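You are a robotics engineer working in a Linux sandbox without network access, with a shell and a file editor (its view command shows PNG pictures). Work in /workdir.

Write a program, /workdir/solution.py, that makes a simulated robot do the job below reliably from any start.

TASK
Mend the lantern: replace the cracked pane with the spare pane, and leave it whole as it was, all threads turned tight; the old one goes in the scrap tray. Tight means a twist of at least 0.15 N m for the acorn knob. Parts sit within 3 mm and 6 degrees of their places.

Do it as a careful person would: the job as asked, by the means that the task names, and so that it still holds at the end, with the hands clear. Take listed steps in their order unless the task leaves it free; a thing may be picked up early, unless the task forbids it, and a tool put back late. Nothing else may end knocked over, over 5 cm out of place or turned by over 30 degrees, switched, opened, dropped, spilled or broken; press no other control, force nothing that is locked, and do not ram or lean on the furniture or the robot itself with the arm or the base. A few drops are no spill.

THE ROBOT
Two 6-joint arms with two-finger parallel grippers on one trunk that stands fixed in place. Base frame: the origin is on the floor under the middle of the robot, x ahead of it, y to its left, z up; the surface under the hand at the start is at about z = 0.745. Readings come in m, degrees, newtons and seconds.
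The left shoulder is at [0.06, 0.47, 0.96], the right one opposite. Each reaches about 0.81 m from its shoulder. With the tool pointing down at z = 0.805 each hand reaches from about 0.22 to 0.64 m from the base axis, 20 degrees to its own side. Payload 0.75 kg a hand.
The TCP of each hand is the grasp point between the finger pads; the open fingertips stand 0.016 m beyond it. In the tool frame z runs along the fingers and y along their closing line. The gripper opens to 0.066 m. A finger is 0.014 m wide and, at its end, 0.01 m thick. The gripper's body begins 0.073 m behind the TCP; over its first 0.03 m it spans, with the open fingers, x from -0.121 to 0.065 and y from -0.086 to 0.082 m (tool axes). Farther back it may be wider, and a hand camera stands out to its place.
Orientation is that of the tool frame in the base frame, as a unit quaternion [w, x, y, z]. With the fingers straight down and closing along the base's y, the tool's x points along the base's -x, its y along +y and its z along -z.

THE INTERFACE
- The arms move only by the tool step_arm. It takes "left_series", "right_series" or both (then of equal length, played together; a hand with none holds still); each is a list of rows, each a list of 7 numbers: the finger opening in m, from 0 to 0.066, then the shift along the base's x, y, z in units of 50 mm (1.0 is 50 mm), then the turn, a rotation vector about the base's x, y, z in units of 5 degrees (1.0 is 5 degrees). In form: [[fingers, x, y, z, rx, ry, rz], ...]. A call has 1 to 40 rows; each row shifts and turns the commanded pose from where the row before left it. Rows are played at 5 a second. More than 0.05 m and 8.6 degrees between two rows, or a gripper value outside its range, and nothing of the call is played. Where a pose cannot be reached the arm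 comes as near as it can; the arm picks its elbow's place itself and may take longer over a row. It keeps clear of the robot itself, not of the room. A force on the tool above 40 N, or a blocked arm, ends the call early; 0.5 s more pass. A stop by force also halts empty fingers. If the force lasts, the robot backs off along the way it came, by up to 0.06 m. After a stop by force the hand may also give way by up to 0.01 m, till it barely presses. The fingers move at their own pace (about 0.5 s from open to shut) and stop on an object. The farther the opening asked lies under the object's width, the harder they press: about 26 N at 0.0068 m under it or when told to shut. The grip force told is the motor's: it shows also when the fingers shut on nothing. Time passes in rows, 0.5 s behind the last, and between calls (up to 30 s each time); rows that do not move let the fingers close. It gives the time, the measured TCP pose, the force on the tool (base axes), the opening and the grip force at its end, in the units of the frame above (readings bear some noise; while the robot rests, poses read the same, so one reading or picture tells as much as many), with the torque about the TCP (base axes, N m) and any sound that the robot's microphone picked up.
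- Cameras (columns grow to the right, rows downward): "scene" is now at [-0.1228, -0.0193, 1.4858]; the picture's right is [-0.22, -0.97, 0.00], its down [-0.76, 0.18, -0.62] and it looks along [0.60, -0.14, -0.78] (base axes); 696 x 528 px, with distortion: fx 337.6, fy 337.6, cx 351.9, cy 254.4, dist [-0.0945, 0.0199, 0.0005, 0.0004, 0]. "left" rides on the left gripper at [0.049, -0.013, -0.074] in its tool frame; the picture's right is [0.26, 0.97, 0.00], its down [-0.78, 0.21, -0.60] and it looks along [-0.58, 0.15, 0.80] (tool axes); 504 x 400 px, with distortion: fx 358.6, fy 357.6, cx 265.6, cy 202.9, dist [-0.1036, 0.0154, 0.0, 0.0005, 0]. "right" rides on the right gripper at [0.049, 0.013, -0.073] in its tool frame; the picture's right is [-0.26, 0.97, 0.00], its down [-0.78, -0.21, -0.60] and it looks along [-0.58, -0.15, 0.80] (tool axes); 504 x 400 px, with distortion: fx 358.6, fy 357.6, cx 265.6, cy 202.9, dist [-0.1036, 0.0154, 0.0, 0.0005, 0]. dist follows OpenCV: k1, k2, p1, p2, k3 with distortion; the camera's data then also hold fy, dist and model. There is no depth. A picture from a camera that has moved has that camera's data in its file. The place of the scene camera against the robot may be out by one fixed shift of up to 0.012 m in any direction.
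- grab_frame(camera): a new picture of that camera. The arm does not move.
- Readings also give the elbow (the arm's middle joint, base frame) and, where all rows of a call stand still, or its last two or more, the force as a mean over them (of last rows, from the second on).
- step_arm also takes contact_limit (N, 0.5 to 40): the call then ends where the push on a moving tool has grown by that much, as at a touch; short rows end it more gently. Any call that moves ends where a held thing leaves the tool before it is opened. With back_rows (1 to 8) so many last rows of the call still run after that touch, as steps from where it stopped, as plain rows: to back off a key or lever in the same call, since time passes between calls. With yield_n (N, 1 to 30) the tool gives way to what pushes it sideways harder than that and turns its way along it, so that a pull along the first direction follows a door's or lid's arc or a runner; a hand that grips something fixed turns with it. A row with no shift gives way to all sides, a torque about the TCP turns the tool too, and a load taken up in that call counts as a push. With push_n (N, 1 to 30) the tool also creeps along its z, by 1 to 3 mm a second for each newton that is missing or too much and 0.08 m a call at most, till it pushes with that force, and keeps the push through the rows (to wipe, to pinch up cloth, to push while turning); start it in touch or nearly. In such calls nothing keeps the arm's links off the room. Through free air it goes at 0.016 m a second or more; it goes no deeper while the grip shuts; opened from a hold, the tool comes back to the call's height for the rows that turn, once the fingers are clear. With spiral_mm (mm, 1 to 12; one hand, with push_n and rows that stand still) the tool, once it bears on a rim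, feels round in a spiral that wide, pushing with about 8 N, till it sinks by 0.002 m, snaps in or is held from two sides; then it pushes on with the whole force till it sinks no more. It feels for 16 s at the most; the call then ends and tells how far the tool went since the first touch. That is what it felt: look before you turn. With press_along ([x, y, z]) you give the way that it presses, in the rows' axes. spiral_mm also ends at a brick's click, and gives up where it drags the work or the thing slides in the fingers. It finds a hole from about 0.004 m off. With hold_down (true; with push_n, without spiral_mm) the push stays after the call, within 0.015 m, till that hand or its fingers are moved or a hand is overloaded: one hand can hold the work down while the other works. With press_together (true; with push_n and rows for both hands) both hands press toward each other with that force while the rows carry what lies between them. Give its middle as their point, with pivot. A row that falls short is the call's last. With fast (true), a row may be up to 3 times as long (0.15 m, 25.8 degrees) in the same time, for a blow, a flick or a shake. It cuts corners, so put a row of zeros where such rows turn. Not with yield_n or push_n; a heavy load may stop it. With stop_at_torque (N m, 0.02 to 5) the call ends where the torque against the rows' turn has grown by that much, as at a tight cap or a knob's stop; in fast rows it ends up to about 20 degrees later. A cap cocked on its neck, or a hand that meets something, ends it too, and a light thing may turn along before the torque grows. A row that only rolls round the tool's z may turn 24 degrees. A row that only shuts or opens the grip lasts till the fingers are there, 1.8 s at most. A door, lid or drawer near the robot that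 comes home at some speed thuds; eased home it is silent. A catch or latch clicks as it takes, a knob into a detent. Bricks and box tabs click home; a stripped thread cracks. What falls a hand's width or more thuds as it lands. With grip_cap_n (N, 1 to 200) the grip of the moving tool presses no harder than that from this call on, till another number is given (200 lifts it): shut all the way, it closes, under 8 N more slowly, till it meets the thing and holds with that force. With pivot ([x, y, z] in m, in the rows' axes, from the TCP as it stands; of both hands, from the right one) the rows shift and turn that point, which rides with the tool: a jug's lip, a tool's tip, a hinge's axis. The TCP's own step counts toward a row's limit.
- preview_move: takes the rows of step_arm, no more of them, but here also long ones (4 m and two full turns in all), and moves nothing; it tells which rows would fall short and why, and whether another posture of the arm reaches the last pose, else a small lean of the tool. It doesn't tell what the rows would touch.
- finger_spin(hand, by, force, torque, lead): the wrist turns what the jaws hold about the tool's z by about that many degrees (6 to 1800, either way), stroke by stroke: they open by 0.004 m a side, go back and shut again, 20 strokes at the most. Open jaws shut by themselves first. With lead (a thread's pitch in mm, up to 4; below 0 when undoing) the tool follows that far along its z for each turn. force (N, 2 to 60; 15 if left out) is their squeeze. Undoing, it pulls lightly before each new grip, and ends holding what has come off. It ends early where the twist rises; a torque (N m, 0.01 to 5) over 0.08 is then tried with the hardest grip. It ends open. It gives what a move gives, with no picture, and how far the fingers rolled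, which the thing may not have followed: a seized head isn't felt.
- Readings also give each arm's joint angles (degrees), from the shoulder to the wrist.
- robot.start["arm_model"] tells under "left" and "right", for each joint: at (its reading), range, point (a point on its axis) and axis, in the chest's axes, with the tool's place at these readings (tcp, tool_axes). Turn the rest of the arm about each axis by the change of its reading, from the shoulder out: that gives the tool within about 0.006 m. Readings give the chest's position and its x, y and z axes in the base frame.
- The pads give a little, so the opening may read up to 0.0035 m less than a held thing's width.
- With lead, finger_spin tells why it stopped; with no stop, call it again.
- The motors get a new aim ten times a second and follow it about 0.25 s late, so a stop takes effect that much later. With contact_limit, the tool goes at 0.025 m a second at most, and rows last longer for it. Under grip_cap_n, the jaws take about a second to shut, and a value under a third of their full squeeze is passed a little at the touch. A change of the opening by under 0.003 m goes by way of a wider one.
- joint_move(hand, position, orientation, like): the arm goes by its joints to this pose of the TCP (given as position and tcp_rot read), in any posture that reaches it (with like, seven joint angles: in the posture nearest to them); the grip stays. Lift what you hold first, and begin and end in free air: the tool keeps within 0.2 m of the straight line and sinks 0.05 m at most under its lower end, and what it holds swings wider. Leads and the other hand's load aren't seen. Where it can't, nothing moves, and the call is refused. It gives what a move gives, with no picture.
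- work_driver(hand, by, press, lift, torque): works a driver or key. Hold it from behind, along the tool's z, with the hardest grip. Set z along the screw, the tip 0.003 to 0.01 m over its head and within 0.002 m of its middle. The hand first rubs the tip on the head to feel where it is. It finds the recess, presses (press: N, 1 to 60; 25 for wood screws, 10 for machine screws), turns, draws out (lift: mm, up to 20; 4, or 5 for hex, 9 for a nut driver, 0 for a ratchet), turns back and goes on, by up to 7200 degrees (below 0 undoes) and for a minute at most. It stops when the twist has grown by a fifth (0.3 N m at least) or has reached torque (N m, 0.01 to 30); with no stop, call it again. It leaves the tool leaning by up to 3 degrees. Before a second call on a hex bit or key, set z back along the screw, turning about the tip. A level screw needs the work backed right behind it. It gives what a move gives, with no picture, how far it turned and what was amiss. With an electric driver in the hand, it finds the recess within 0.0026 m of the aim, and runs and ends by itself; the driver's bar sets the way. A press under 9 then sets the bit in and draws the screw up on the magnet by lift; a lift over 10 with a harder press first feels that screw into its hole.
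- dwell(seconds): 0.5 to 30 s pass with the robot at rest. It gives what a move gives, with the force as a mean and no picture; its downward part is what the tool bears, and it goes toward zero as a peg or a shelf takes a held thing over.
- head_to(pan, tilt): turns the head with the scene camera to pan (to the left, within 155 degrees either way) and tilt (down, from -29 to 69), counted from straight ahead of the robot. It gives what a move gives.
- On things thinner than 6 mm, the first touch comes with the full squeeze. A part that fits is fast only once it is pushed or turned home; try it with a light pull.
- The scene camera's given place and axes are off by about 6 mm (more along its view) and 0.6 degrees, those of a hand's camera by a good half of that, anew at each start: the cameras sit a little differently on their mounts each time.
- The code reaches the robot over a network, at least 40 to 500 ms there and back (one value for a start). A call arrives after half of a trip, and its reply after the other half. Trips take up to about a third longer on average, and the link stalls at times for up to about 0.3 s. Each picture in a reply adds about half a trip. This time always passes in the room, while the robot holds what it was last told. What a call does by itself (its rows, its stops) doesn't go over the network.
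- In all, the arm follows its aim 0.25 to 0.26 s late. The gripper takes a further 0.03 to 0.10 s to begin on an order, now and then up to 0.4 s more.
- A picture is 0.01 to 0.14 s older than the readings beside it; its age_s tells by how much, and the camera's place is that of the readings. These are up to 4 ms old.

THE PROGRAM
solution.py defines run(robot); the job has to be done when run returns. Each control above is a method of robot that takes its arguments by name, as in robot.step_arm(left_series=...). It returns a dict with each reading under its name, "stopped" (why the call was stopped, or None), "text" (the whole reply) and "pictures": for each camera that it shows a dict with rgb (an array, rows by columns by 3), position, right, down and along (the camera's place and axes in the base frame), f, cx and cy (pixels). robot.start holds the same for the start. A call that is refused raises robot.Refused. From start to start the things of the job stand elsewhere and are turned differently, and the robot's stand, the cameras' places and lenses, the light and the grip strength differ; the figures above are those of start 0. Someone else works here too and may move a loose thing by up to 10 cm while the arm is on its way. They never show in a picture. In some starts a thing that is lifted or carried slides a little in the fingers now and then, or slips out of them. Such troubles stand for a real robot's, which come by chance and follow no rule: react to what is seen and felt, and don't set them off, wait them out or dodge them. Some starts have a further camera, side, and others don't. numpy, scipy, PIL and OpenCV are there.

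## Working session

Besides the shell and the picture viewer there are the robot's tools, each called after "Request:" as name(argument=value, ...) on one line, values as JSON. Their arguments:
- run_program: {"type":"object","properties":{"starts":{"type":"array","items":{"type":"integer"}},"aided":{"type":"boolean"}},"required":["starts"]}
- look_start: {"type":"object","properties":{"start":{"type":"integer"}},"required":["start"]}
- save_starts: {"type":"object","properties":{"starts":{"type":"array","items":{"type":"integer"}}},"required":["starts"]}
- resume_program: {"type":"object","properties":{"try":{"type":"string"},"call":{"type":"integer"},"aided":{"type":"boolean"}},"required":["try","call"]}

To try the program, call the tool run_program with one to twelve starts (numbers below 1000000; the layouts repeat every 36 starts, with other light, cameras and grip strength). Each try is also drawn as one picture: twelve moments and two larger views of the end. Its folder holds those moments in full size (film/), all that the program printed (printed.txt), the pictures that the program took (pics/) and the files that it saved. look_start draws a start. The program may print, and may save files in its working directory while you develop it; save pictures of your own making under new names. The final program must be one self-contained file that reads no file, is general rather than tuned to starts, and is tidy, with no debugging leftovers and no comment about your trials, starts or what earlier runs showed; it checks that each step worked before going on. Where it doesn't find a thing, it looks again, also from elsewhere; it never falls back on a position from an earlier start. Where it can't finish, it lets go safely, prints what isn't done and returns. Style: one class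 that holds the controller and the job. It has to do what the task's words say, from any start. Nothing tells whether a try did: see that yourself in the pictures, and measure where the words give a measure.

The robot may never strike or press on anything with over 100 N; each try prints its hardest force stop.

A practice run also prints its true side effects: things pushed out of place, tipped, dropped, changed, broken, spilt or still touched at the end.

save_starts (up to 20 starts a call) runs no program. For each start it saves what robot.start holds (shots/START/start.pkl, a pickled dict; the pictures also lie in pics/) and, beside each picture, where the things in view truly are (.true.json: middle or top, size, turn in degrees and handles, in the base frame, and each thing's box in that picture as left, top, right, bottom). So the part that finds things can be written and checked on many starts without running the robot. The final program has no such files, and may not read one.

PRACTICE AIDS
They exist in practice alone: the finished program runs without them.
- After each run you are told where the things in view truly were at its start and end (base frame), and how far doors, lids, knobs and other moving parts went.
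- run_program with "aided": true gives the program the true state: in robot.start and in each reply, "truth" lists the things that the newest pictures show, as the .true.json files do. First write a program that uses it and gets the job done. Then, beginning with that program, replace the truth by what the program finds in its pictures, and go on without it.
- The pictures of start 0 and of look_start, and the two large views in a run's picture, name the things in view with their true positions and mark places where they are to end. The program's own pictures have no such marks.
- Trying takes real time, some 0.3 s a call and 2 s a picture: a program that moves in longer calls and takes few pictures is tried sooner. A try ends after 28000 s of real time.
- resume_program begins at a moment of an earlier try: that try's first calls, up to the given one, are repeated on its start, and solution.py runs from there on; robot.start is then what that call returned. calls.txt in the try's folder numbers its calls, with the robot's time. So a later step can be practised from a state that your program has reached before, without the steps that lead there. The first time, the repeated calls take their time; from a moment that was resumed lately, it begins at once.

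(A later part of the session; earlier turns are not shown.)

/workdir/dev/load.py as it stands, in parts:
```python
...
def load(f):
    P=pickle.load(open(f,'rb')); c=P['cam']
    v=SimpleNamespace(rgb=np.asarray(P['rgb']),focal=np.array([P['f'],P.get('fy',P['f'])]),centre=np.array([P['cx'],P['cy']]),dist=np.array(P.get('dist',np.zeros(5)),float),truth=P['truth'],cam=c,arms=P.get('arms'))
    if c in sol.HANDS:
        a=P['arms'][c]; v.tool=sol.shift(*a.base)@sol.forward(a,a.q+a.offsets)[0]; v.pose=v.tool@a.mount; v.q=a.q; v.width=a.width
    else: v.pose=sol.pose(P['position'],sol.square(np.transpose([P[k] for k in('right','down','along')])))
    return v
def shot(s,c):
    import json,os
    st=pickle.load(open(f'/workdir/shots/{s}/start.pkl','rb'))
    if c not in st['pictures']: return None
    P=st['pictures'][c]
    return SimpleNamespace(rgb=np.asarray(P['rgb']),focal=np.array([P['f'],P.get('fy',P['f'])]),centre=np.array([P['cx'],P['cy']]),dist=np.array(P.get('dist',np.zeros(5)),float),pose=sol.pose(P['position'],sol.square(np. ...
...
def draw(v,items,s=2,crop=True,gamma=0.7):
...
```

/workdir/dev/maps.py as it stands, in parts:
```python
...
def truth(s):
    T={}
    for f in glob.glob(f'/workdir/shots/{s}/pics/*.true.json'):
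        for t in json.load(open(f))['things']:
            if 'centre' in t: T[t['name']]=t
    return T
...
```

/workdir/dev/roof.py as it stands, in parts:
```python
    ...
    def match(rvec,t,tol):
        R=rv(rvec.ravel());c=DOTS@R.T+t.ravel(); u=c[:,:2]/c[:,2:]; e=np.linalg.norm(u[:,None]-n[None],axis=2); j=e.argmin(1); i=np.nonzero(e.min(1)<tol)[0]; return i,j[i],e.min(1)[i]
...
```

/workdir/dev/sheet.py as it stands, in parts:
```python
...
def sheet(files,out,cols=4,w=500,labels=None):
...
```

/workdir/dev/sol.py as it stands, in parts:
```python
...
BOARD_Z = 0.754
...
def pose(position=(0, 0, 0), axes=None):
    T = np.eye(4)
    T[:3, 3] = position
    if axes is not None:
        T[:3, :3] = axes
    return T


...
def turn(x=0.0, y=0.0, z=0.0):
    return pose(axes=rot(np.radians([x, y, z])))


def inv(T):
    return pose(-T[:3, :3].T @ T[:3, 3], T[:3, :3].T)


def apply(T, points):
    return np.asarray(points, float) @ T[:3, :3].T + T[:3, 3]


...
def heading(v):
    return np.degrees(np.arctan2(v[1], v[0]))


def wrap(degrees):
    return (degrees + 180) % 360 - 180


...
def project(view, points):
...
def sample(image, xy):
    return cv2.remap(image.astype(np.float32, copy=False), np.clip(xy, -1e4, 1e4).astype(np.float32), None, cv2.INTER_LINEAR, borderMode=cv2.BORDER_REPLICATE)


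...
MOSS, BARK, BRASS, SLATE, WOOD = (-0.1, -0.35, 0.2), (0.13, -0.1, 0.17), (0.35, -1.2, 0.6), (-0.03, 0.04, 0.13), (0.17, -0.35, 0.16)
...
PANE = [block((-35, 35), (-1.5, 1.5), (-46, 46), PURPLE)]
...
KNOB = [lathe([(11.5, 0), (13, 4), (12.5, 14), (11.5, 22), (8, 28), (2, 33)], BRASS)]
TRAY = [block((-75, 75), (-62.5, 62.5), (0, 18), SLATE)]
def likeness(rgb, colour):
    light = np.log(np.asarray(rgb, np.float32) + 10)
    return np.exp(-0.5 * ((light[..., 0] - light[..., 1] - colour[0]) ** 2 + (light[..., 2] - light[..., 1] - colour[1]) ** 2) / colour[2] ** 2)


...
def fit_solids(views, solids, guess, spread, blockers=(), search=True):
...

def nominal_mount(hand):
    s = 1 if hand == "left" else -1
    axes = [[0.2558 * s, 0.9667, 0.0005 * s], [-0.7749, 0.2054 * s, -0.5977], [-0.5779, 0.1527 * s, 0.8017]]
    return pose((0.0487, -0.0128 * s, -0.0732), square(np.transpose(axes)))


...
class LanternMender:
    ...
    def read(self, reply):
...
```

```bash
cd /workdir; cat solution.py; echo ------; cat dev/proxy.py; echo ------; cat dev/tr; echo ------; cat dev/load.py; echo -----; cat dev/maps.py; echo ----; cat dev/sheet.py; echo ---; cat dev/crop.py; ls runs shots | head -80
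```

```text
import sys; sys.path.insert(0,'/workdir/dev')
from sol import *
from proxy import *
def run(robot):
    j=restore(LanternMender,robot,'/workdir/runs/018_start1/state_off.pkl'); r=j.robot; h='left'; a=j.arms[h]
    up=lambda T:T[2,2]>0.95 and abs(T[2,3]-BOARD_Z)<0.03
    L=j.L=pose([*apply(j.L,[0,0,.135])[:2],BOARD_Z])@turn(z=heading(j.L[:,0]))
    j.spin(h,0)
    K=tool_pose([0.34,0.21,BOARD_Z+0.024],135)
    j.move(h,pose([0.34,0.21,0.98],K[:3,:3]),shift(z=0.03)@K); j.settle(h,K,across=0.003); j.touch_down(h); r.tell('knob'); j.look(h); j.grip(h,0.05)
    j.move(h,shift(z=0.05)@K); j.look(h); r.tell('knob'); j.move(h,shift(z=0.2)@K,opening=OPEN); j.look(h)
    h='right'; S=[]; P=apply(L,[0,0,0.135])
    for sw,lean,dist in[(0,15,0.3),(40,10,0.24),(0,0,0.22),(-40,10,0.24),(0,35,0.2),(0,15,0.17)]:
        T=j.viewpoint(h,P,dist,sw,lean); j.move(h,T); v=j.look(h); F=find_roof(v,up); print(T[:3,3],T[:3,2],F is not None)
        if F is not None: S.append((v.q,F))
    _,e=j.fit_arm(h,S,L,False); b=j.arms[h]; print(e,np.degrees(b.offsets),b.base,b.mount_quality)
    j.move(h,j.viewpoint(h,P,0.4,0,30)); h='left'
    j.move(h,j.viewpoint(h,P,0.18,0,10)); v=j.look(h); T=track_roof(v,L); print(gap(T,L)); L=j.L=pose([*apply(T,[0,0,.135])[:2],BOARD_Z])@turn(z=heading(T[:,0]))
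    G=tool_pose(apply(L,[0,0,0.151]),j.facing(h,L[:3,3]),12)@shift(z=-0.0095)
    j.move(h,shift(z=0.03)@G,opening=0.05); j.settle(h,G); j.look(h); print(j.grip(h,0,grip_cap_n=20)); j.bear(h,0); j.look(h); j.look('right'); save(j,'roofgrip')
    for dz in(0.01,0.03,0.075):
        j.settle(h,shift(z=dz)@G,across=0.002,height=0.003,tries=3); j.look('right'); r.tell('roof','frame')
    j.look(h); j.look('side')
    D=shift(0.48-L[0,3],0.20-L[1,3],-0.108)@G
    j.move(h,shift(z=0.183)@D,shift(z=0.025)@D); j.settle(h,shift(z=0.004)@D,across=0.003); j.touch_down(h); j.look(h); r.tell('roof'); j.grip(h,0.05); j.move(h,shift(z=0.04)@D,shift(z=0.2)@D,opening=OPEN)
    P=apply(L,[0,0,0.1])
    for sw,lean,dist in[(0,0,0.2),(45,20,0.2),(45,-10,0.17)]:
        j.move(h,j.viewpoint(h,P,dist,sw,lean,0.96)); j.look(h)
    j.move(h,shift(z=0.25)@K); h='right'
    for sw,lean,dist in[(0,10,0.2),(-40,15,0.17)]:
        j.move(h,j.viewpoint(h,P,dist,sw,lean,0.96)); j.look(h)
    for P,sw,lean,dist in[([0.46,-0.126,0.8],0,10,0.22),([0.46,-0.126,0.8],-40,15,0.2),([0.356,-0.13,0.76],0,0,0.3)]:
        j.move(h,j.viewpoint(h,np.array(P),dist,sw,lean,0.93)); j.look(h)
    save(j,'open')
------
import pickle,sys,cv2,numpy as np,os
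np.set_printoptions(precision=4,suppress=True,linewidth=200)
class Proxy:
    def __init__(s,robot,n=0):
        s.robot=robot; s.start=robot.start; s.Refused=robot.Refused; s.n=n; s.truth=robot.start.get('truth'); s.job=None
        s.f=open('trace.txt','w',buffering=1); s.calls=open('calls.pkl','wb')
        sys.stdout=s.f
    def __getattr__(s,name):
        def call(**k):
            r=getattr(s.robot,name)(**k); s.n+=1; s.t=r.get('t',0)
            if r.get('truth'): s.truth=r['truth']
            pickle.dump((s.n,name,k,{a:b for a,b in r.items() if a!='pictures'}),s.calls); s.calls.flush()
            if name=='grab_frame':
                c=k['camera'];P=dict(r['pictures'][c]);P['truth']=r.get('truth');P['cam']=c
                if s.job is not None: P['arms']=pickle.loads(pickle.dumps(s.job.arms))
                pickle.dump(P,open(f'c{s.n:03d}_{c}.pkl','wb')); cv2.imwrite(f'c{s.n:03d}_{c}.png',np.ascontiguousarray(P['rgb'][...,::-1]))
                print(f'#{s.n} pic {c}')
            elif 'left_position' in r:
                hs=[h for h in('left','right') if h+'_series' in k or k.get('hand')==h] or ['left']
                ex=[l[:170] for l in r['text'].split('\n') if not l.startswith(('left_','right_','chest','t:','head','truth','stops so far')) and 'joints allow' not in l and l]
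                opt=' '.join(str(len(b)) if a.endswith('series') else f'{a}={b}' for a,b in k.items() if a not in('position','orientation','like'))
                mm=lambda p:' '.join(f'{x*1e3:.1f}' for x in p)
                for h in hs:
                    print(f"#{s.n} {r['t']} {h[0].upper()} {name if name!='step_arm' else ''}{opt} p={mm(r[h+'_position'])} F={' '.join(f'{x:.0f}' for x in r[h+'_ft_force'])} Tz={r[h+'_ft_torque'][2]} w={r[h+'_grip_width']*1e3:.1f} gf={r[h+'_grip_force']:.0f} {' | '.join(ex)}")
            return r
        return call
    def tell(s,*names):
        for t in s.truth or []:
            if 'centre' in t and any(n in t['name'] for n in names): print('   TRUE',t['name'],t['centre'],t.get('yaw'),t.get('tilt'))
def save(job,name):
    d={k:v for k,v in job.__dict__.items() if k!='robot'}; pickle.dump((job.robot.n,d),open(f'state_{name}.pkl','wb')); print('STATE',name,job.robot.n)
def restore(cls,robot,path):
    n,d=pickle.load(open(path,'rb')); job=cls.__new__(cls); job.__dict__.update(d); job.robot=Proxy(robot,n); job.robot.job=job; return job
------
#!/bin/bash
# usage: tr [run] : trace without single-step lines
d=${1:-$(ls -d /workdir/runs/*/ | tail -1)}
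grep -v '^#[0-9]* pic\|^#[0-9]* [0-9.]* [LR] [0-9]* p=.*gf=[0-9]* $' $d/trace.txt | cut -c1-${2:-190}
------
import pickle,glob,numpy as np
from types import SimpleNamespace
import sol
np.set_printoptions(precision=4,suppress=True,linewidth=200)
def load(f):
    P=pickle.load(open(f,'rb')); c=P['cam']
    v=SimpleNamespace(rgb=np.asarray(P['rgb']),focal=np.array([P['f'],P.get('fy',P['f'])]),centre=np.array([P['cx'],P['cy']]),dist=np.array(P.get('dist',np.zeros(5)),float),truth=P['truth'],cam=c,arms=P.get('arms'))
    if c in sol.HANDS:
        a=P['arms'][c]; v.tool=sol.shift(*a.base)@sol.forward(a,a.q+a.offsets)[0]; v.pose=v.tool@a.mount; v.q=a.q; v.width=a.width
    else: v.pose=sol.pose(P['position'],sol.square(np.transpose([P[k] for k in('right','down','along')])))
    return v
def shot(s,c):
    import json,os
    st=pickle.load(open(f'/workdir/shots/{s}/start.pkl','rb'))
    if c not in st['pictures']: return None
    P=st['pictures'][c]
    return SimpleNamespace(rgb=np.asarray(P['rgb']),focal=np.array([P['f'],P.get('fy',P['f'])]),centre=np.array([P['cx'],P['cy']]),dist=np.array(P.get('dist',np.zeros(5)),float),pose=sol.pose(P['position'],sol.square(np.transpose([P[k] for k in('right','down','along')]))),cam=c)
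import cv2
def ortho(v,T,x0,x1,y0,y1,s,gamma=0.6,grid=5):
    X,Y=np.meshgrid(np.arange(x0,x1,1/s),np.arange(y1,y0,-1/s)); P=np.c_[X.ravel(),Y.ravel(),0*X.ravel()]/1000
    px=sol.project(v,sol.apply(sol.inv(v.pose)@T,P)).reshape(*X.shape,2).astype(np.float32)
    im=cv2.remap(np.ascontiguousarray(v.rgb[...,::-1]),px,None,cv2.INTER_CUBIC); im=(255*(im/255.)**gamma).astype(np.uint8)
    if grid:
        for x in np.arange(np.ceil(x0/grid)*grid,x1,grid):
            for y in np.arange(np.ceil(y0/grid)*grid,y1,grid): cv2.circle(im,(int(round((x-x0)*s)),int(round((y1-y)*s))),1,(0,255,255),-1)
    return im
def draw(v,items,s=2,crop=True,gamma=0.7):
    im=cv2.resize((255*(v.rgb[...,::-1]/255.)**gamma).astype(np.uint8),None,fx=s,fy=s,interpolation=cv2.INTER_CUBIC); allp=[]
    for k,(solids,T) in enumerate(items):
        f=sol.silhouette(v,solids,T,items[:k]+items[k+1:])
        if not len(f): continue
        px=(sol.project(v,sol.apply(sol.inv(v.pose)@T,f[:,:3]))+0.5)*s-0.5; allp.append(px)
        for p in px: cv2.circle(im,tuple(np.rint(p*8).astype(int)),6,[(0,255,255),(255,255,0),(0,0,255)][k%3],-1,cv2.LINE_AA,3)
    if crop and allp:
        p=np.vstack(allp); c=(p.min(0)+p.max(0))/2; h=max(p.max(0)-p.min(0))/2+15
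        im=cv2.getRectSubPix(im,(int(2*h),int(2*h)),tuple(map(float,c)))
    return im
def show(e): return np.r_[e[:3]*1e3,np.degrees(e[3:])].round(2)
-----
import json,glob,numpy as np,cv2,sys
sys.path.insert(0,'/workdir/dev')
from sheet import sheet
def truth(s):
    T={}
    for f in glob.glob(f'/workdir/shots/{s}/pics/*.true.json'):
        for t in json.load(open(f))['things']:
            if 'centre' in t: T[t['name']]=t
    return T
if __name__=='__main__':
    ims=[]
    for s in range(36):
        T=truth(s); im=np.full((240,330,3),255,np.uint8); K=400
        px=lambda p:(int(165-p[1]*K),int(240-(p[0]-0.15)*K))
        def box(t,c,sz=None):
            a=np.radians(t['yaw']);u=np.array([np.cos(a),np.sin(a)]);v=np.array([-u[1],u[0]]);sz=t['size'];c0=np.array(t['centre'][:2])
            cv2.polylines(im,[np.array([px(c0+i*u*sz[0]/2+j*v*sz[1]/2) for i,j in((1,1),(1,-1),(-1,-1),(-1,1))])],True,c,2)
        for n,c in(('lantern project board',(120,180,220)),('scrap tray',(0,0,0)),('spare pane',(255,0,200)),('cracked pane',(255,0,200))):
            if n in T: box(T[n],c)
        cv2.circle(im,px(T['lantern frame']['centre']),int(.07*K),(0,150,0),2)
        for y in(.47,-.47): cv2.circle(im,px((.06,y)),int(.565*K),(200,200,200),1)
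        cv2.circle(im,px((.06,-.47)),int(.68*K),(200,200,255),1)
        cv2.putText(im,str(s),(3,20),0,.6,(0,0,0),2); im[-1]=0; im[:,-1]=0
        ims.append(im)
    sheet(ims,'/workdir/dev/a.png',6,330)
----
import sys,cv2,numpy as np
def sheet(files,out,cols=4,w=500,labels=None):
    ims=[]
    for i,f in enumerate(files):
        im=cv2.imread(f) if isinstance(f,str) else f
        if im is None: continue
        im=cv2.resize(im,(w,int(im.shape[0]*w/im.shape[1])),interpolation=cv2.INTER_AREA if im.shape[1]>w else cv2.INTER_CUBIC)
        if labels: cv2.putText(im,str(labels[i]),(4,16),0,0.55,(0,255,255),2)
        ims.append(im)
    h=max(i.shape[0] for i in ims)
    ims=[np.pad(i,((0,h-i.shape[0]),(0,0),(0,0))) for i in ims]
    while len(ims)%cols: ims.append(np.zeros_like(ims[0]))
    cv2.imwrite(out,np.vstack([np.hstack(ims[i:i+cols]) for i in range(0,len(ims),cols)]))
if __name__=='__main__':
    import os
    fs=sys.argv[4:]
    sheet(fs,sys.argv[1],int(sys.argv[2]),int(sys.argv[3]),['/'.join(f.split('/')[-3::2])[-30:] for f in fs])
---
import sys,cv2
f,out=sys.argv[1:3]; x0,y0,x1,y1,s=map(int,sys.argv[3:8])
im=cv2.imread(f)[y0:y1,x0:x1]
cv2.imwrite(out,cv2.resize(im,None,fx=s,fy=s,interpolation=cv2.INTER_CUBIC))
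runs:
002_start1
004_start0
005_start1
006_start1
006_start2
007_start1
008_start1
008_start19
008_start26
009_start1
010_start1
011_start1
012_start1
013_start1
014_start1
015_start1
015_start2
016_start1
017_start1
018_start1
019_start1

shots:
0
1
10
11
12
13
14
15
16
17
18
19
2
20
21
22
23
24
25
26
27
28
29
3
30
31
32
33
34
35
36
37
38
39
4
5
6
7
8
9
```

View /workdir/start0/pics/000_scene.png

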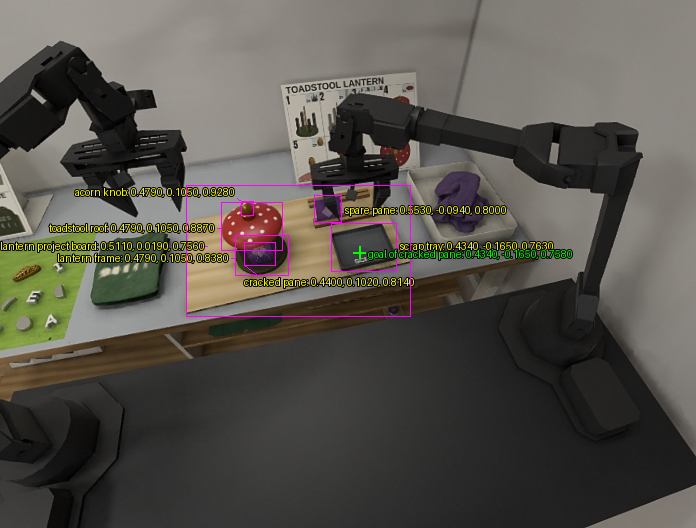

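```bash
cd /workdir; python3 dev/maps.py; ls runs/019_start1 | tr '\n' ' '; python3 - <<'E'
import json
d=json.load(open('/workdir/shots/1/pics/'+sorted(__import__('os').listdir('/workdir/shots/1/pics'))[-1])) if 0 else None
import sys; sys.path.insert(0,'/workdir/dev')
from maps import truth
for k,v in truth(1).items(): print(k,{a:b for a,b in v.items() if a not in('name','box')})
E
```

```text
c124_left.pkl c124_left.png c127_left.pkl c127_left.png c129_left.pkl c129_left.png c131_right.pkl c131_right.png c133_right.pkl c133_right.png c135_right.pkl c135_right.png c137_right.pkl c137_right.png c139_right.pkl c139_right.png c141_right.pkl c141_right.png c144_left.pkl c144_left.png c152_left.pkl c152_left.png c155_left.pkl c155_left.png c156_right.pkl c156_right.png c160_right.pkl c160_right.png c163_right.pkl c163_right.png c167_right.pkl c167_right.png c168_left.pkl c168_left.png c169_side.pkl c169_side.png c178_left.pkl c178_left.png c182_left.pkl c182_left.png c184_left.pkl c184_left.png c186_left.pkl c186_left.png c189_right.pkl c189_right.png c191_right.pkl c191_right.png c193_right.pkl c193_right.png c195_right.pkl c195_right.png c197_right.pkl c197_right.png calls.pkl calls.txt film film.png pics printed.txt solution.py state_open.pkl state_roofgrip.pkl trace.txt lantern frame {'centre': [0.412, 0.039, 0.838], 'size': [0.14, 0.14, 0.169], 'yaw': -89.0, 'tilt': 0, 'foot_top_z': [0.754, 0.923]}
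spare pane {'centre': [0.451, -0.131, 0.8], 'size': [0.07, 0.003, 0.092], 'yaw': -92.0, 'tilt': 2, 'foot_top_z': [0.754, 0.846]}
blue pane {'centre': [0.411, 0.078, 0.814], 'size': [0.07, 0.003, 0.092], 'yaw': -179.0, 'tilt': 0, 'foot_top_z': [0.768, 0.86]}
toadstool roof {'centre': [0.412, 0.039, 0.887], 'size': [0.15, 0.146, 0.05], 'yaw': -89.0, 'tilt': 0, 'foot_top_z': [0.862, 0.912]}
acorn knob {'centre': [0.412, 0.039, 0.928], 'size': [0.026, 0.026, 0.033], 'yaw': -89.0, 'tilt': 0, 'foot_top_z': [0.912, 0.945]}
cracked pane {'centre': [0.373, 0.038, 0.814], 'size': [0.07, 0.003, 0.092], 'yaw': -89.0, 'tilt': 0, 'foot_top_z': [0.768, 0.86]}
scrap tray {'centre': [0.347, -0.134, 0.763], 'size': [0.15, 0.125, 0.018], 'yaw': -95.0, 'tilt': 0, 'foot_top_z': [0.754, 0.772]}
lantern project board {'centre': [0.418, -0.015, 0.756], 'size': [0.58, 0.32, 0.023], 'yaw': -92.0, 'tilt': 0, 'foot_top_z': [0.745, 0.768]}
```

View /workdir/dev/a.png

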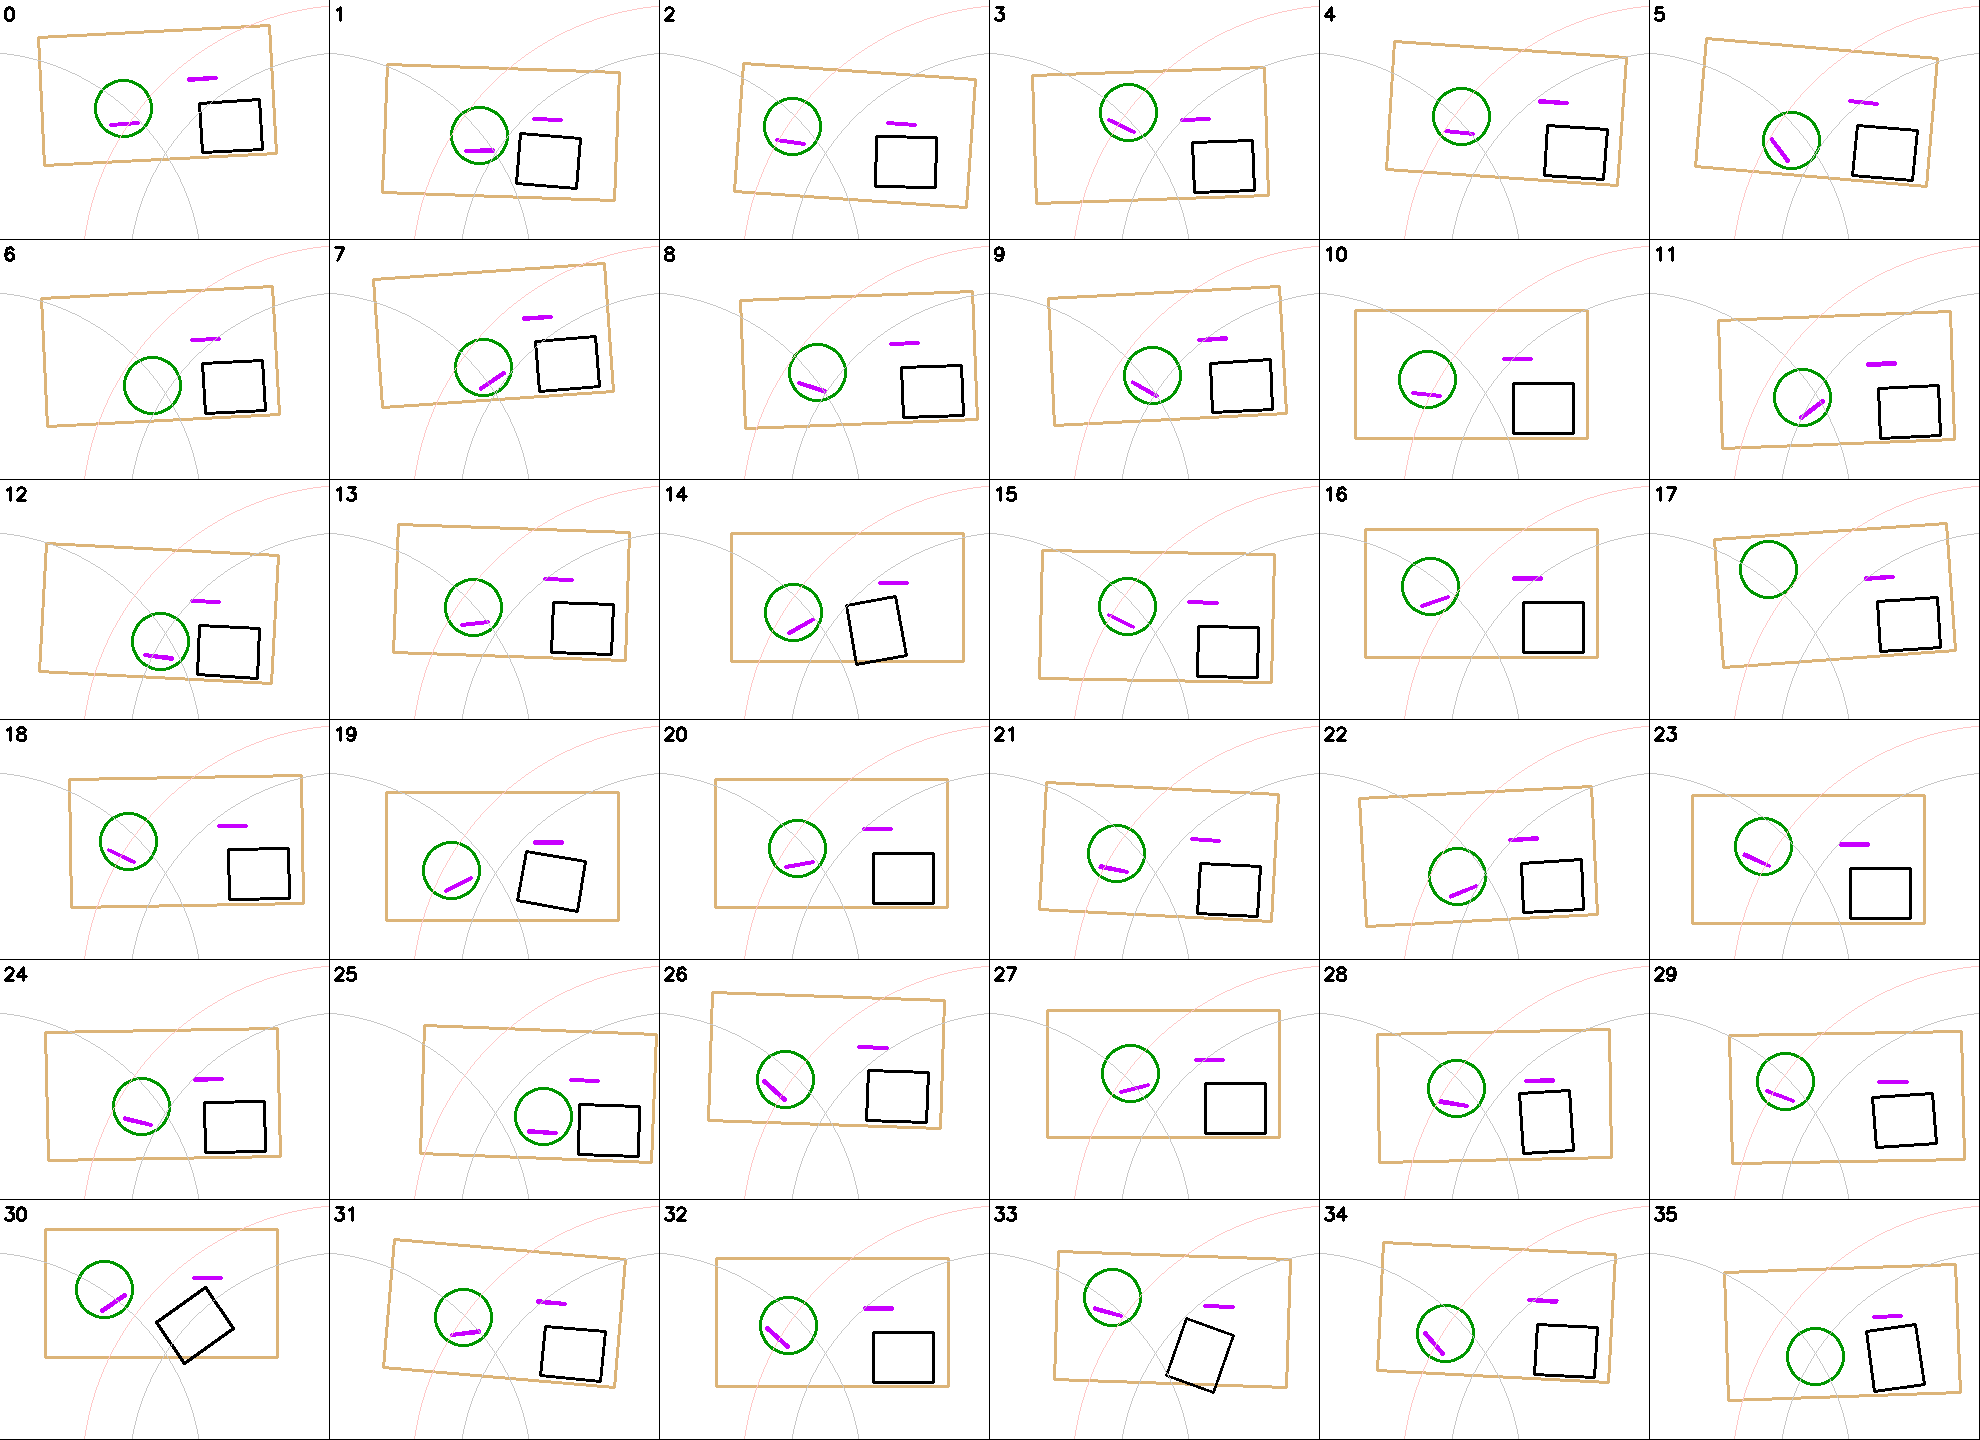

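```bash
cd /workdir/runs/019_start1; python3 ../../dev/sheet.py /workdir/dev/a.png 4 500 c182_left.png c186_left.png c189_right.png c191_right.png c193_right.png c195_right.png c197_right.png c127_left.png c129_left.png c155_left.png c168_left.png c167_right.png
```

```text
(no output)
```

View /workdir/dev/a.png

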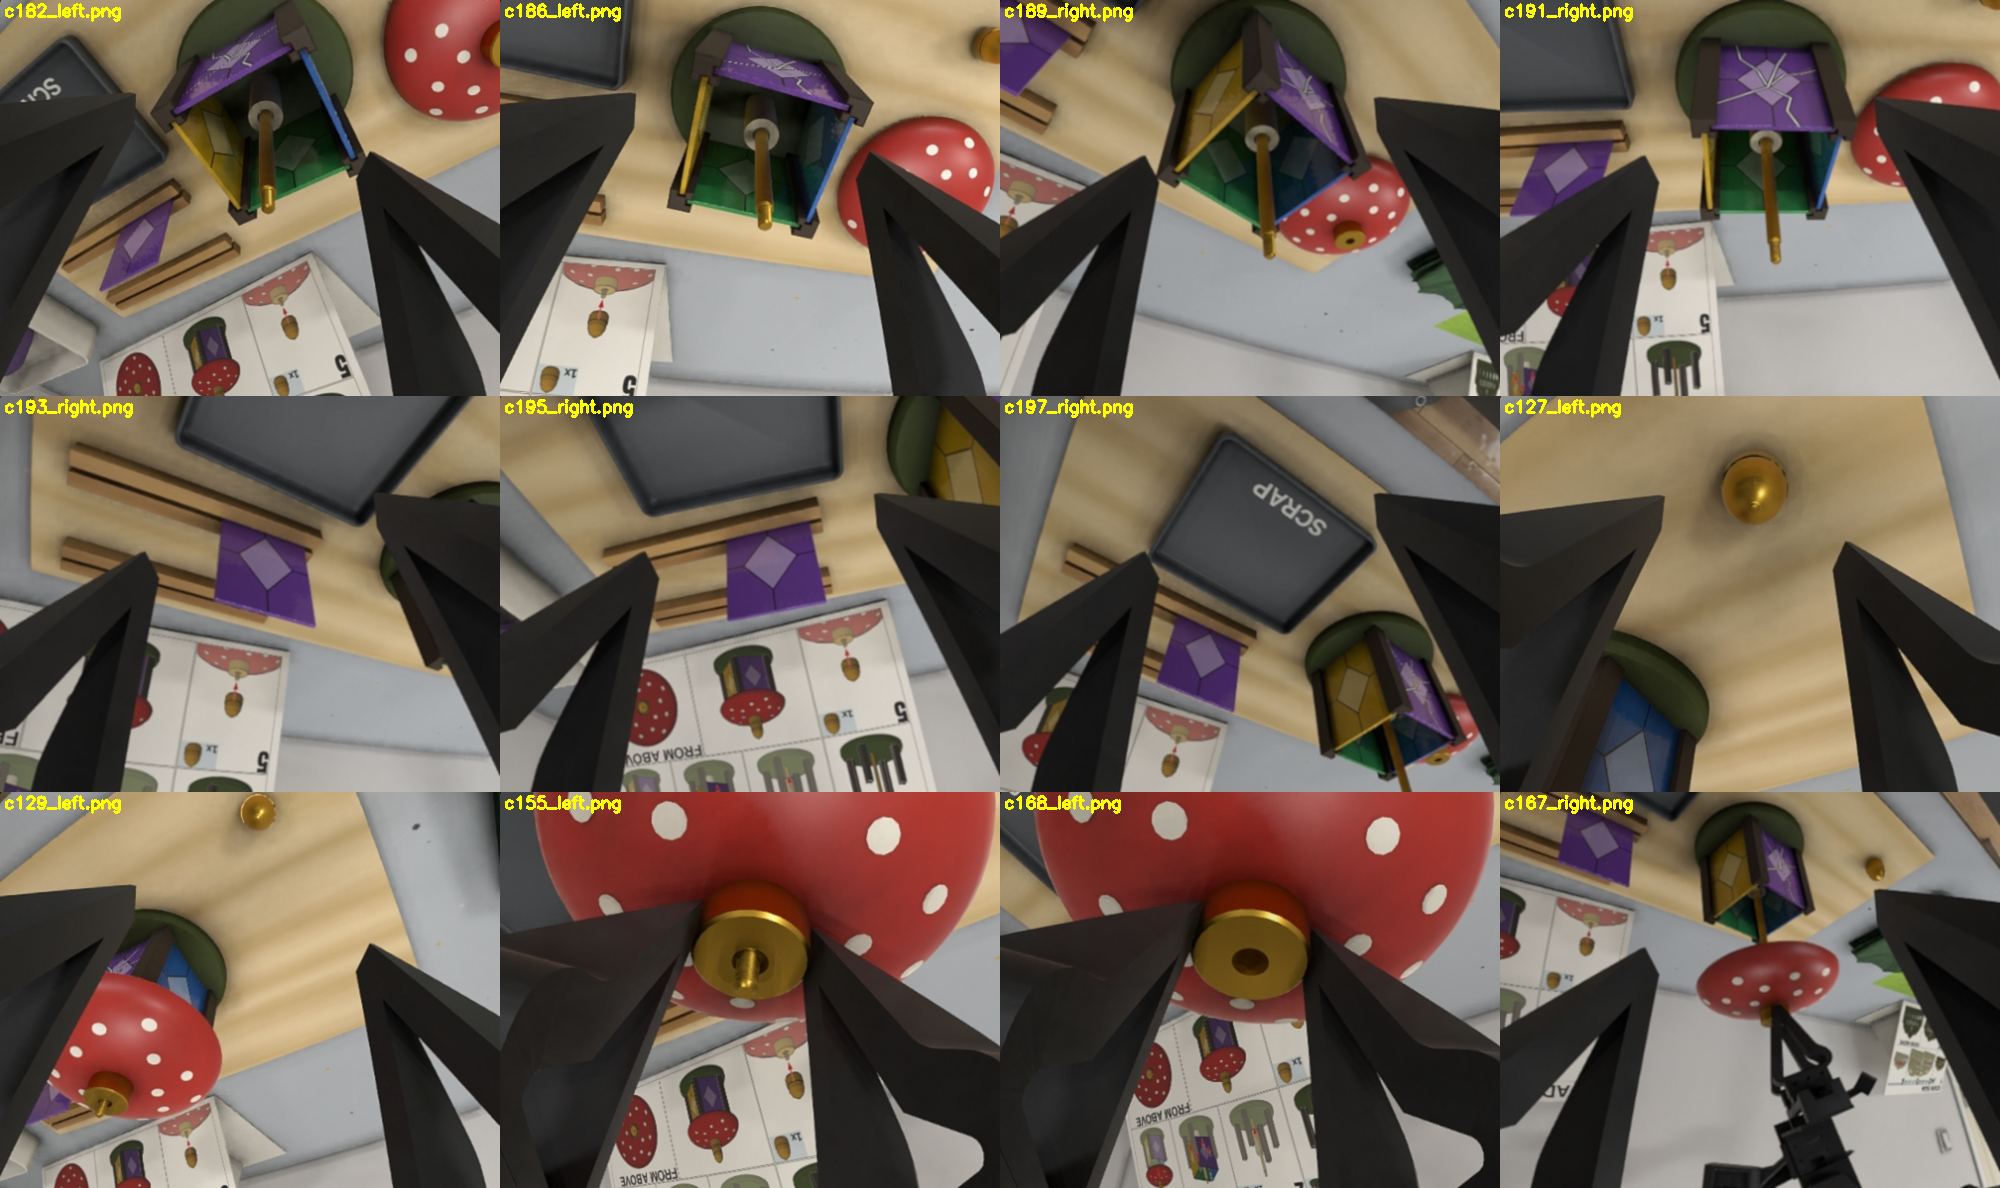

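```bash
cd /workdir/dev; python3 - <<'E'
s=open('sol.py').read()
new='''def search_solid(views, body, places, match=None):
    extent, centre = np.ptp(body.points, axis=0), body.points.mean(0)
    angles = np.radians(np.arange(0, 360, 15))
    spokes = np.insert(np.c_[np.cos(angles), np.sin(angles)], extent.argmin(), 0, axis=1) * extent
    spokes /= (spokes @ body.planes[:, :3].T / -(body.planes[:, :3] @ centre + body.planes[:, 3])).max(1, keepdims=True)
    probes = centre + np.vstack([0.4 * spokes, 0.8 * spokes, 1.3 * spokes])
    points = np.einsum("pij,nj->pni", places[:, :3, :3], probes) + places[:, None, :3, 3]
    score = 0
    for view in views:
        image = np.pad(match(view.rgb) if match else likeness(view.rgb, body.colour), 1)
        like = sample(image, project(view, apply(inv(view.pose), points.reshape(-1, 3))).reshape(len(places), -1, 2) + 1)
        score += (like[:, :48].mean(1) - like[:, 48:].mean(1)) / len(views)
    return places[score.argmax()], score.max()


def grid(xs, ys, z, yaws):
    places = np.array([[turn(z=yaw) for yaw in yaws]] * (len(xs) * len(ys)))
    places[:, :, :3, 3] = np.array(list(itertools.product(xs, ys, [z])))[:, None]
    return places.reshape(-1, 4, 4)


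def tray_likeness(rgb):
    grey, wood = rgb.mean(2) + 1, likeness(rgb, WOOD)
    shade = np.log(grey * wood.sum() / (grey * wood).sum() / 0.48)
    return likeness(rgb, SLATE) * np.exp(-0.5 * (shade / 0.35) ** 2)


def nominal_mount(hand):'''
s=s.replace('def nominal_mount(hand):',new,1)
open('sol.py','w').write(s)
E
cat > t11.py <<'E'
from sol import *; from load import *; from maps import truth; import time
for s in range(36):
    T=truth(s); v=shot(s,'scene'); t0=time.time()
    P,sc=search_solid([v],TRAY[0],grid(np.arange(0.26,0.6,0.012),np.arange(-0.42,0.1,0.012),BOARD_Z,range(0,180,15)),tray_likeness)
    F,q=fit_solids([v],TRAY,P,[8,8,1,0.3,0.3,6])
    t=T['scrap tray']; o=f"{s} tray {sc:.2f} q{q:.2f} {((F[:2,3]-t['centre'][:2])*1e3).round()} {wrap(2*(heading(F[:,0])-t['yaw']))/2:.0f}"
    P,sc=search_solid([v],PANE[0],grid(np.arange(0.36,0.66,0.007),np.arange(-0.32,0.03,0.007),BOARD_Z+0.046,[-100,-90,-80]))
    t=T.get('spare pane'); 
    if t: o+=f" | spare {sc:.2f} {((P[:2,3]-t['centre'][:2])*1e3).round()}"
    print(o,f'{time.time()-t0:.1f}s')
E
python3 t11.py
```

```text
0 tray 0.47 q0.99 [ 22. -17.] -0 | spare 0.30 [ 31. -16.] 1.4s
1 tray 0.69 q0.70 [ -6. -20.] -0 | spare 0.18 [ -7. -42.] 1.3s
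2 tray 0.86 q0.87 [-16.  -0.] -2 | spare 0.11 [-17.   5.] 1.5s
3 tray 0.61 q0.97 [2. 0.] 0 | spare 0.50 [ 6. -1.] 1.3s
4 tray 0.79 q0.97 [ 6. -4.] -0 | spare 0.56 [13. -2.] 1.4s
5 tray 0.63 q0.97 [ 6. -1.] -0 | spare 0.57 [20. -2.] 1.5s
6 tray 0.49 q0.28 [-11. -37.] 89 | spare 0.08 [  6. -30.] 1.6s
7 tray 0.61 q0.60 [  5. -18.] 0 | spare 0.16 [ 21. -45.] 1.4s
8 tray 0.72 q1.00 [ 27. -36.] 0 | spare 0.62 [ 65. -66.] 1.8s
9 tray 0.83 q0.95 [13. -6.] 1 | spare 0.49 [-114.  160.] 1.4s
10 tray 0.80 q0.98 [ 9. -0.] -0 | spare 0.55 [13. -2.] 1.7s
11 tray 0.80 q0.75 [-1. -7.] -0 | spare 0.11 [-3. 15.] 1.5s
12 tray 0.73 q0.96 [8. 4.] 0 | spare 0.53 [19.  5.] 1.7s
13 tray 0.73 q0.98 [24. -6.] 0 | spare 0.58 [ 34. -15.] 1.5s
14 tray 0.71 q0.47 [-10.   0.] -0 | spare 0.10 [ 1. 27.] 1.3s
15 tray 0.83 q0.98 [ 17. -15.] 0 | spare 0.53 [ 28. -25.] 1.5s
16 tray 0.61 q0.95 [2. 4.] -0 | spare 0.55 [10.  2.] 1.3s
17 tray 0.49 q0.36 [-14.  -2.] -3 | spare 0.13 [22. -4.] 1.5s
18 tray 0.55 q0.99 [11. -5.] 1 | spare 0.34 [15.  2.] 1.4s
19 tray 0.53 q0.56 [9. 8.] 0 | spare 0.11 [ 28. -82.] 1.5s
20 tray 0.57 q0.40 [  9. -21.] 89 | spare 0.05 [  2. -14.] 1.4s
21 tray 0.70 q0.70 [ -4. -23.] 0 | spare 0.68 [  8. -25.] 1.4s
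22 tray 0.60 q0.44 [-28.  22.] -0 | spare 0.47 [ 13. -13.] 1.2s
23 tray 0.47 q0.53 [ 29. -10.] -1 | spare 0.41 [ 26. -18.] 1.5s
24 tray 0.68 q0.92 [0. 1.] 0 | spare 0.58 [ 6. -1.] 1.4s
25 tray 0.75 q0.42 [-17. -50.] 0 | spare 0.15 [-18. -19.] 1.6s
26 tray 0.69 q0.79 [20. 36.] 1 | spare 0.05 [25. 17.] 1.6s
27 tray 0.83 q0.90 [-1. -5.] 0 | spare 0.62 [ 6. -9.] 1.6s
28 tray 0.72 q0.82 [ 2. -6.] 0 | spare 0.56 [17. -8.] 1.4s
29 tray 0.77 q0.80 [ 12. -11.] 1 | spare 0.54 [ 20. -20.] 1.3s
30 tray 0.58 q0.87 [-8. -3.] -1 | spare 0.08 [-5. -5.] 1.4s
31 tray 0.61 q0.45 [-13.  31.] -1 | spare 0.22 [-63. 164.] 1.3s
32 tray 0.57 q0.94 [11. -1.] -1 | spare 0.50 [21. -5.] 1.4s
33 tray 0.70 q0.89 [ -6. -13.] -1 | spare 0.46 [  2. -20.] 1.5s
34 tray 0.66 q0.75 [8. 5.] 0 | spare 0.06 [156.  14.] 1.4s
35 tray 0.94 q0.88 [21. -6.] 1 | spare 0.51 [ 28. -12.] 1.5s
```

```bash
cd /workdir/dev; cat > t12.py <<'E'
from sol import *; from load import *; from sheet import sheet; import time
d='/workdir/runs/019_start1/'; ims=[]
for n in('193','195','197'):
    v=load(d+f'c{n}_right.pkl')
    P,sc=search_solid([v],PANE[0],grid(np.arange(0.40,0.66,0.007),np.arange(-0.32,-0.04,0.007),BOARD_Z+0.046,[-100,-90,-80]))
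    F,q=fit_solids([v],PANE,P,[5,5,2,3,1,6]); print(n,sc,q,F[:3,3],heading(F[:,0]),np.degrees(np.arccos(F[2,2])))
    ims.append(draw(v,[(PANE,F)],4))
v=load(d+'c197_right.pkl')
P,sc=search_solid([v],TRAY[0],grid(np.arange(0.26,0.6,0.012),np.arange(-0.42,0.1,0.012),BOARD_Z,range(0,180,15)),tray_likeness)
F,q=fit_solids([v],TRAY,P,[8,8,1,0.3,0.3,6]); print(sc,q,F[:3,3],heading(F[:,0])); ims.append(draw(v,[(TRAY,F)],3))
for n in('124','127','129'):
    v=load(d+f'c{n}_left.pkl')
    P,sc=search_solid([v],KNOB[0],grid(np.arange(0.28,0.45,0.005),np.arange(0.12,0.3,0.005),BOARD_Z,[heading(v.pose[:,2])]))
    F,q=fit_solids([v],KNOB,P,[4,4,2,1,1,0.1]); print(n,sc,q,F[:3,3]); ims.append(draw(v,[(KNOB,F)],6))
v=load(d+'c189_right.pkl'); im=cv2.imread(d+'c167_right.png'); ims.append(cv2.resize(im[50:105,350:405],None,fx=9,fy=9,interpolation=cv2.INTER_CUBIC))
sheet(ims,'a.png',4,480)
E
python3 t12.py
```

```text
193 0.6558704 0.8636363636363636 [ 0.4681 -0.1208  0.7972] -88.21112471327677 3.010597449994545
195 0.6588715 0.8454545454545455 [ 0.4677 -0.1232  0.7995] -90.22778711321342 5.4875452095122155
197 0.6802891 0.8818181818181818 [ 0.4689 -0.1199  0.7978] -88.04069735761381 5.318101554772591
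0.6169198 0.8979591836734694 [ 0.3615 -0.1283  0.7487] 87.60999090079349
124 0.5073899 0.37142857142857144 [0.3391 0.2108 0.7519]
127 0.4315366 0.5428571428571428 [0.3389 0.2117 0.7519]
129 0.3690204 0.864406779661017 [0.3388 0.2112 0.7533]
```

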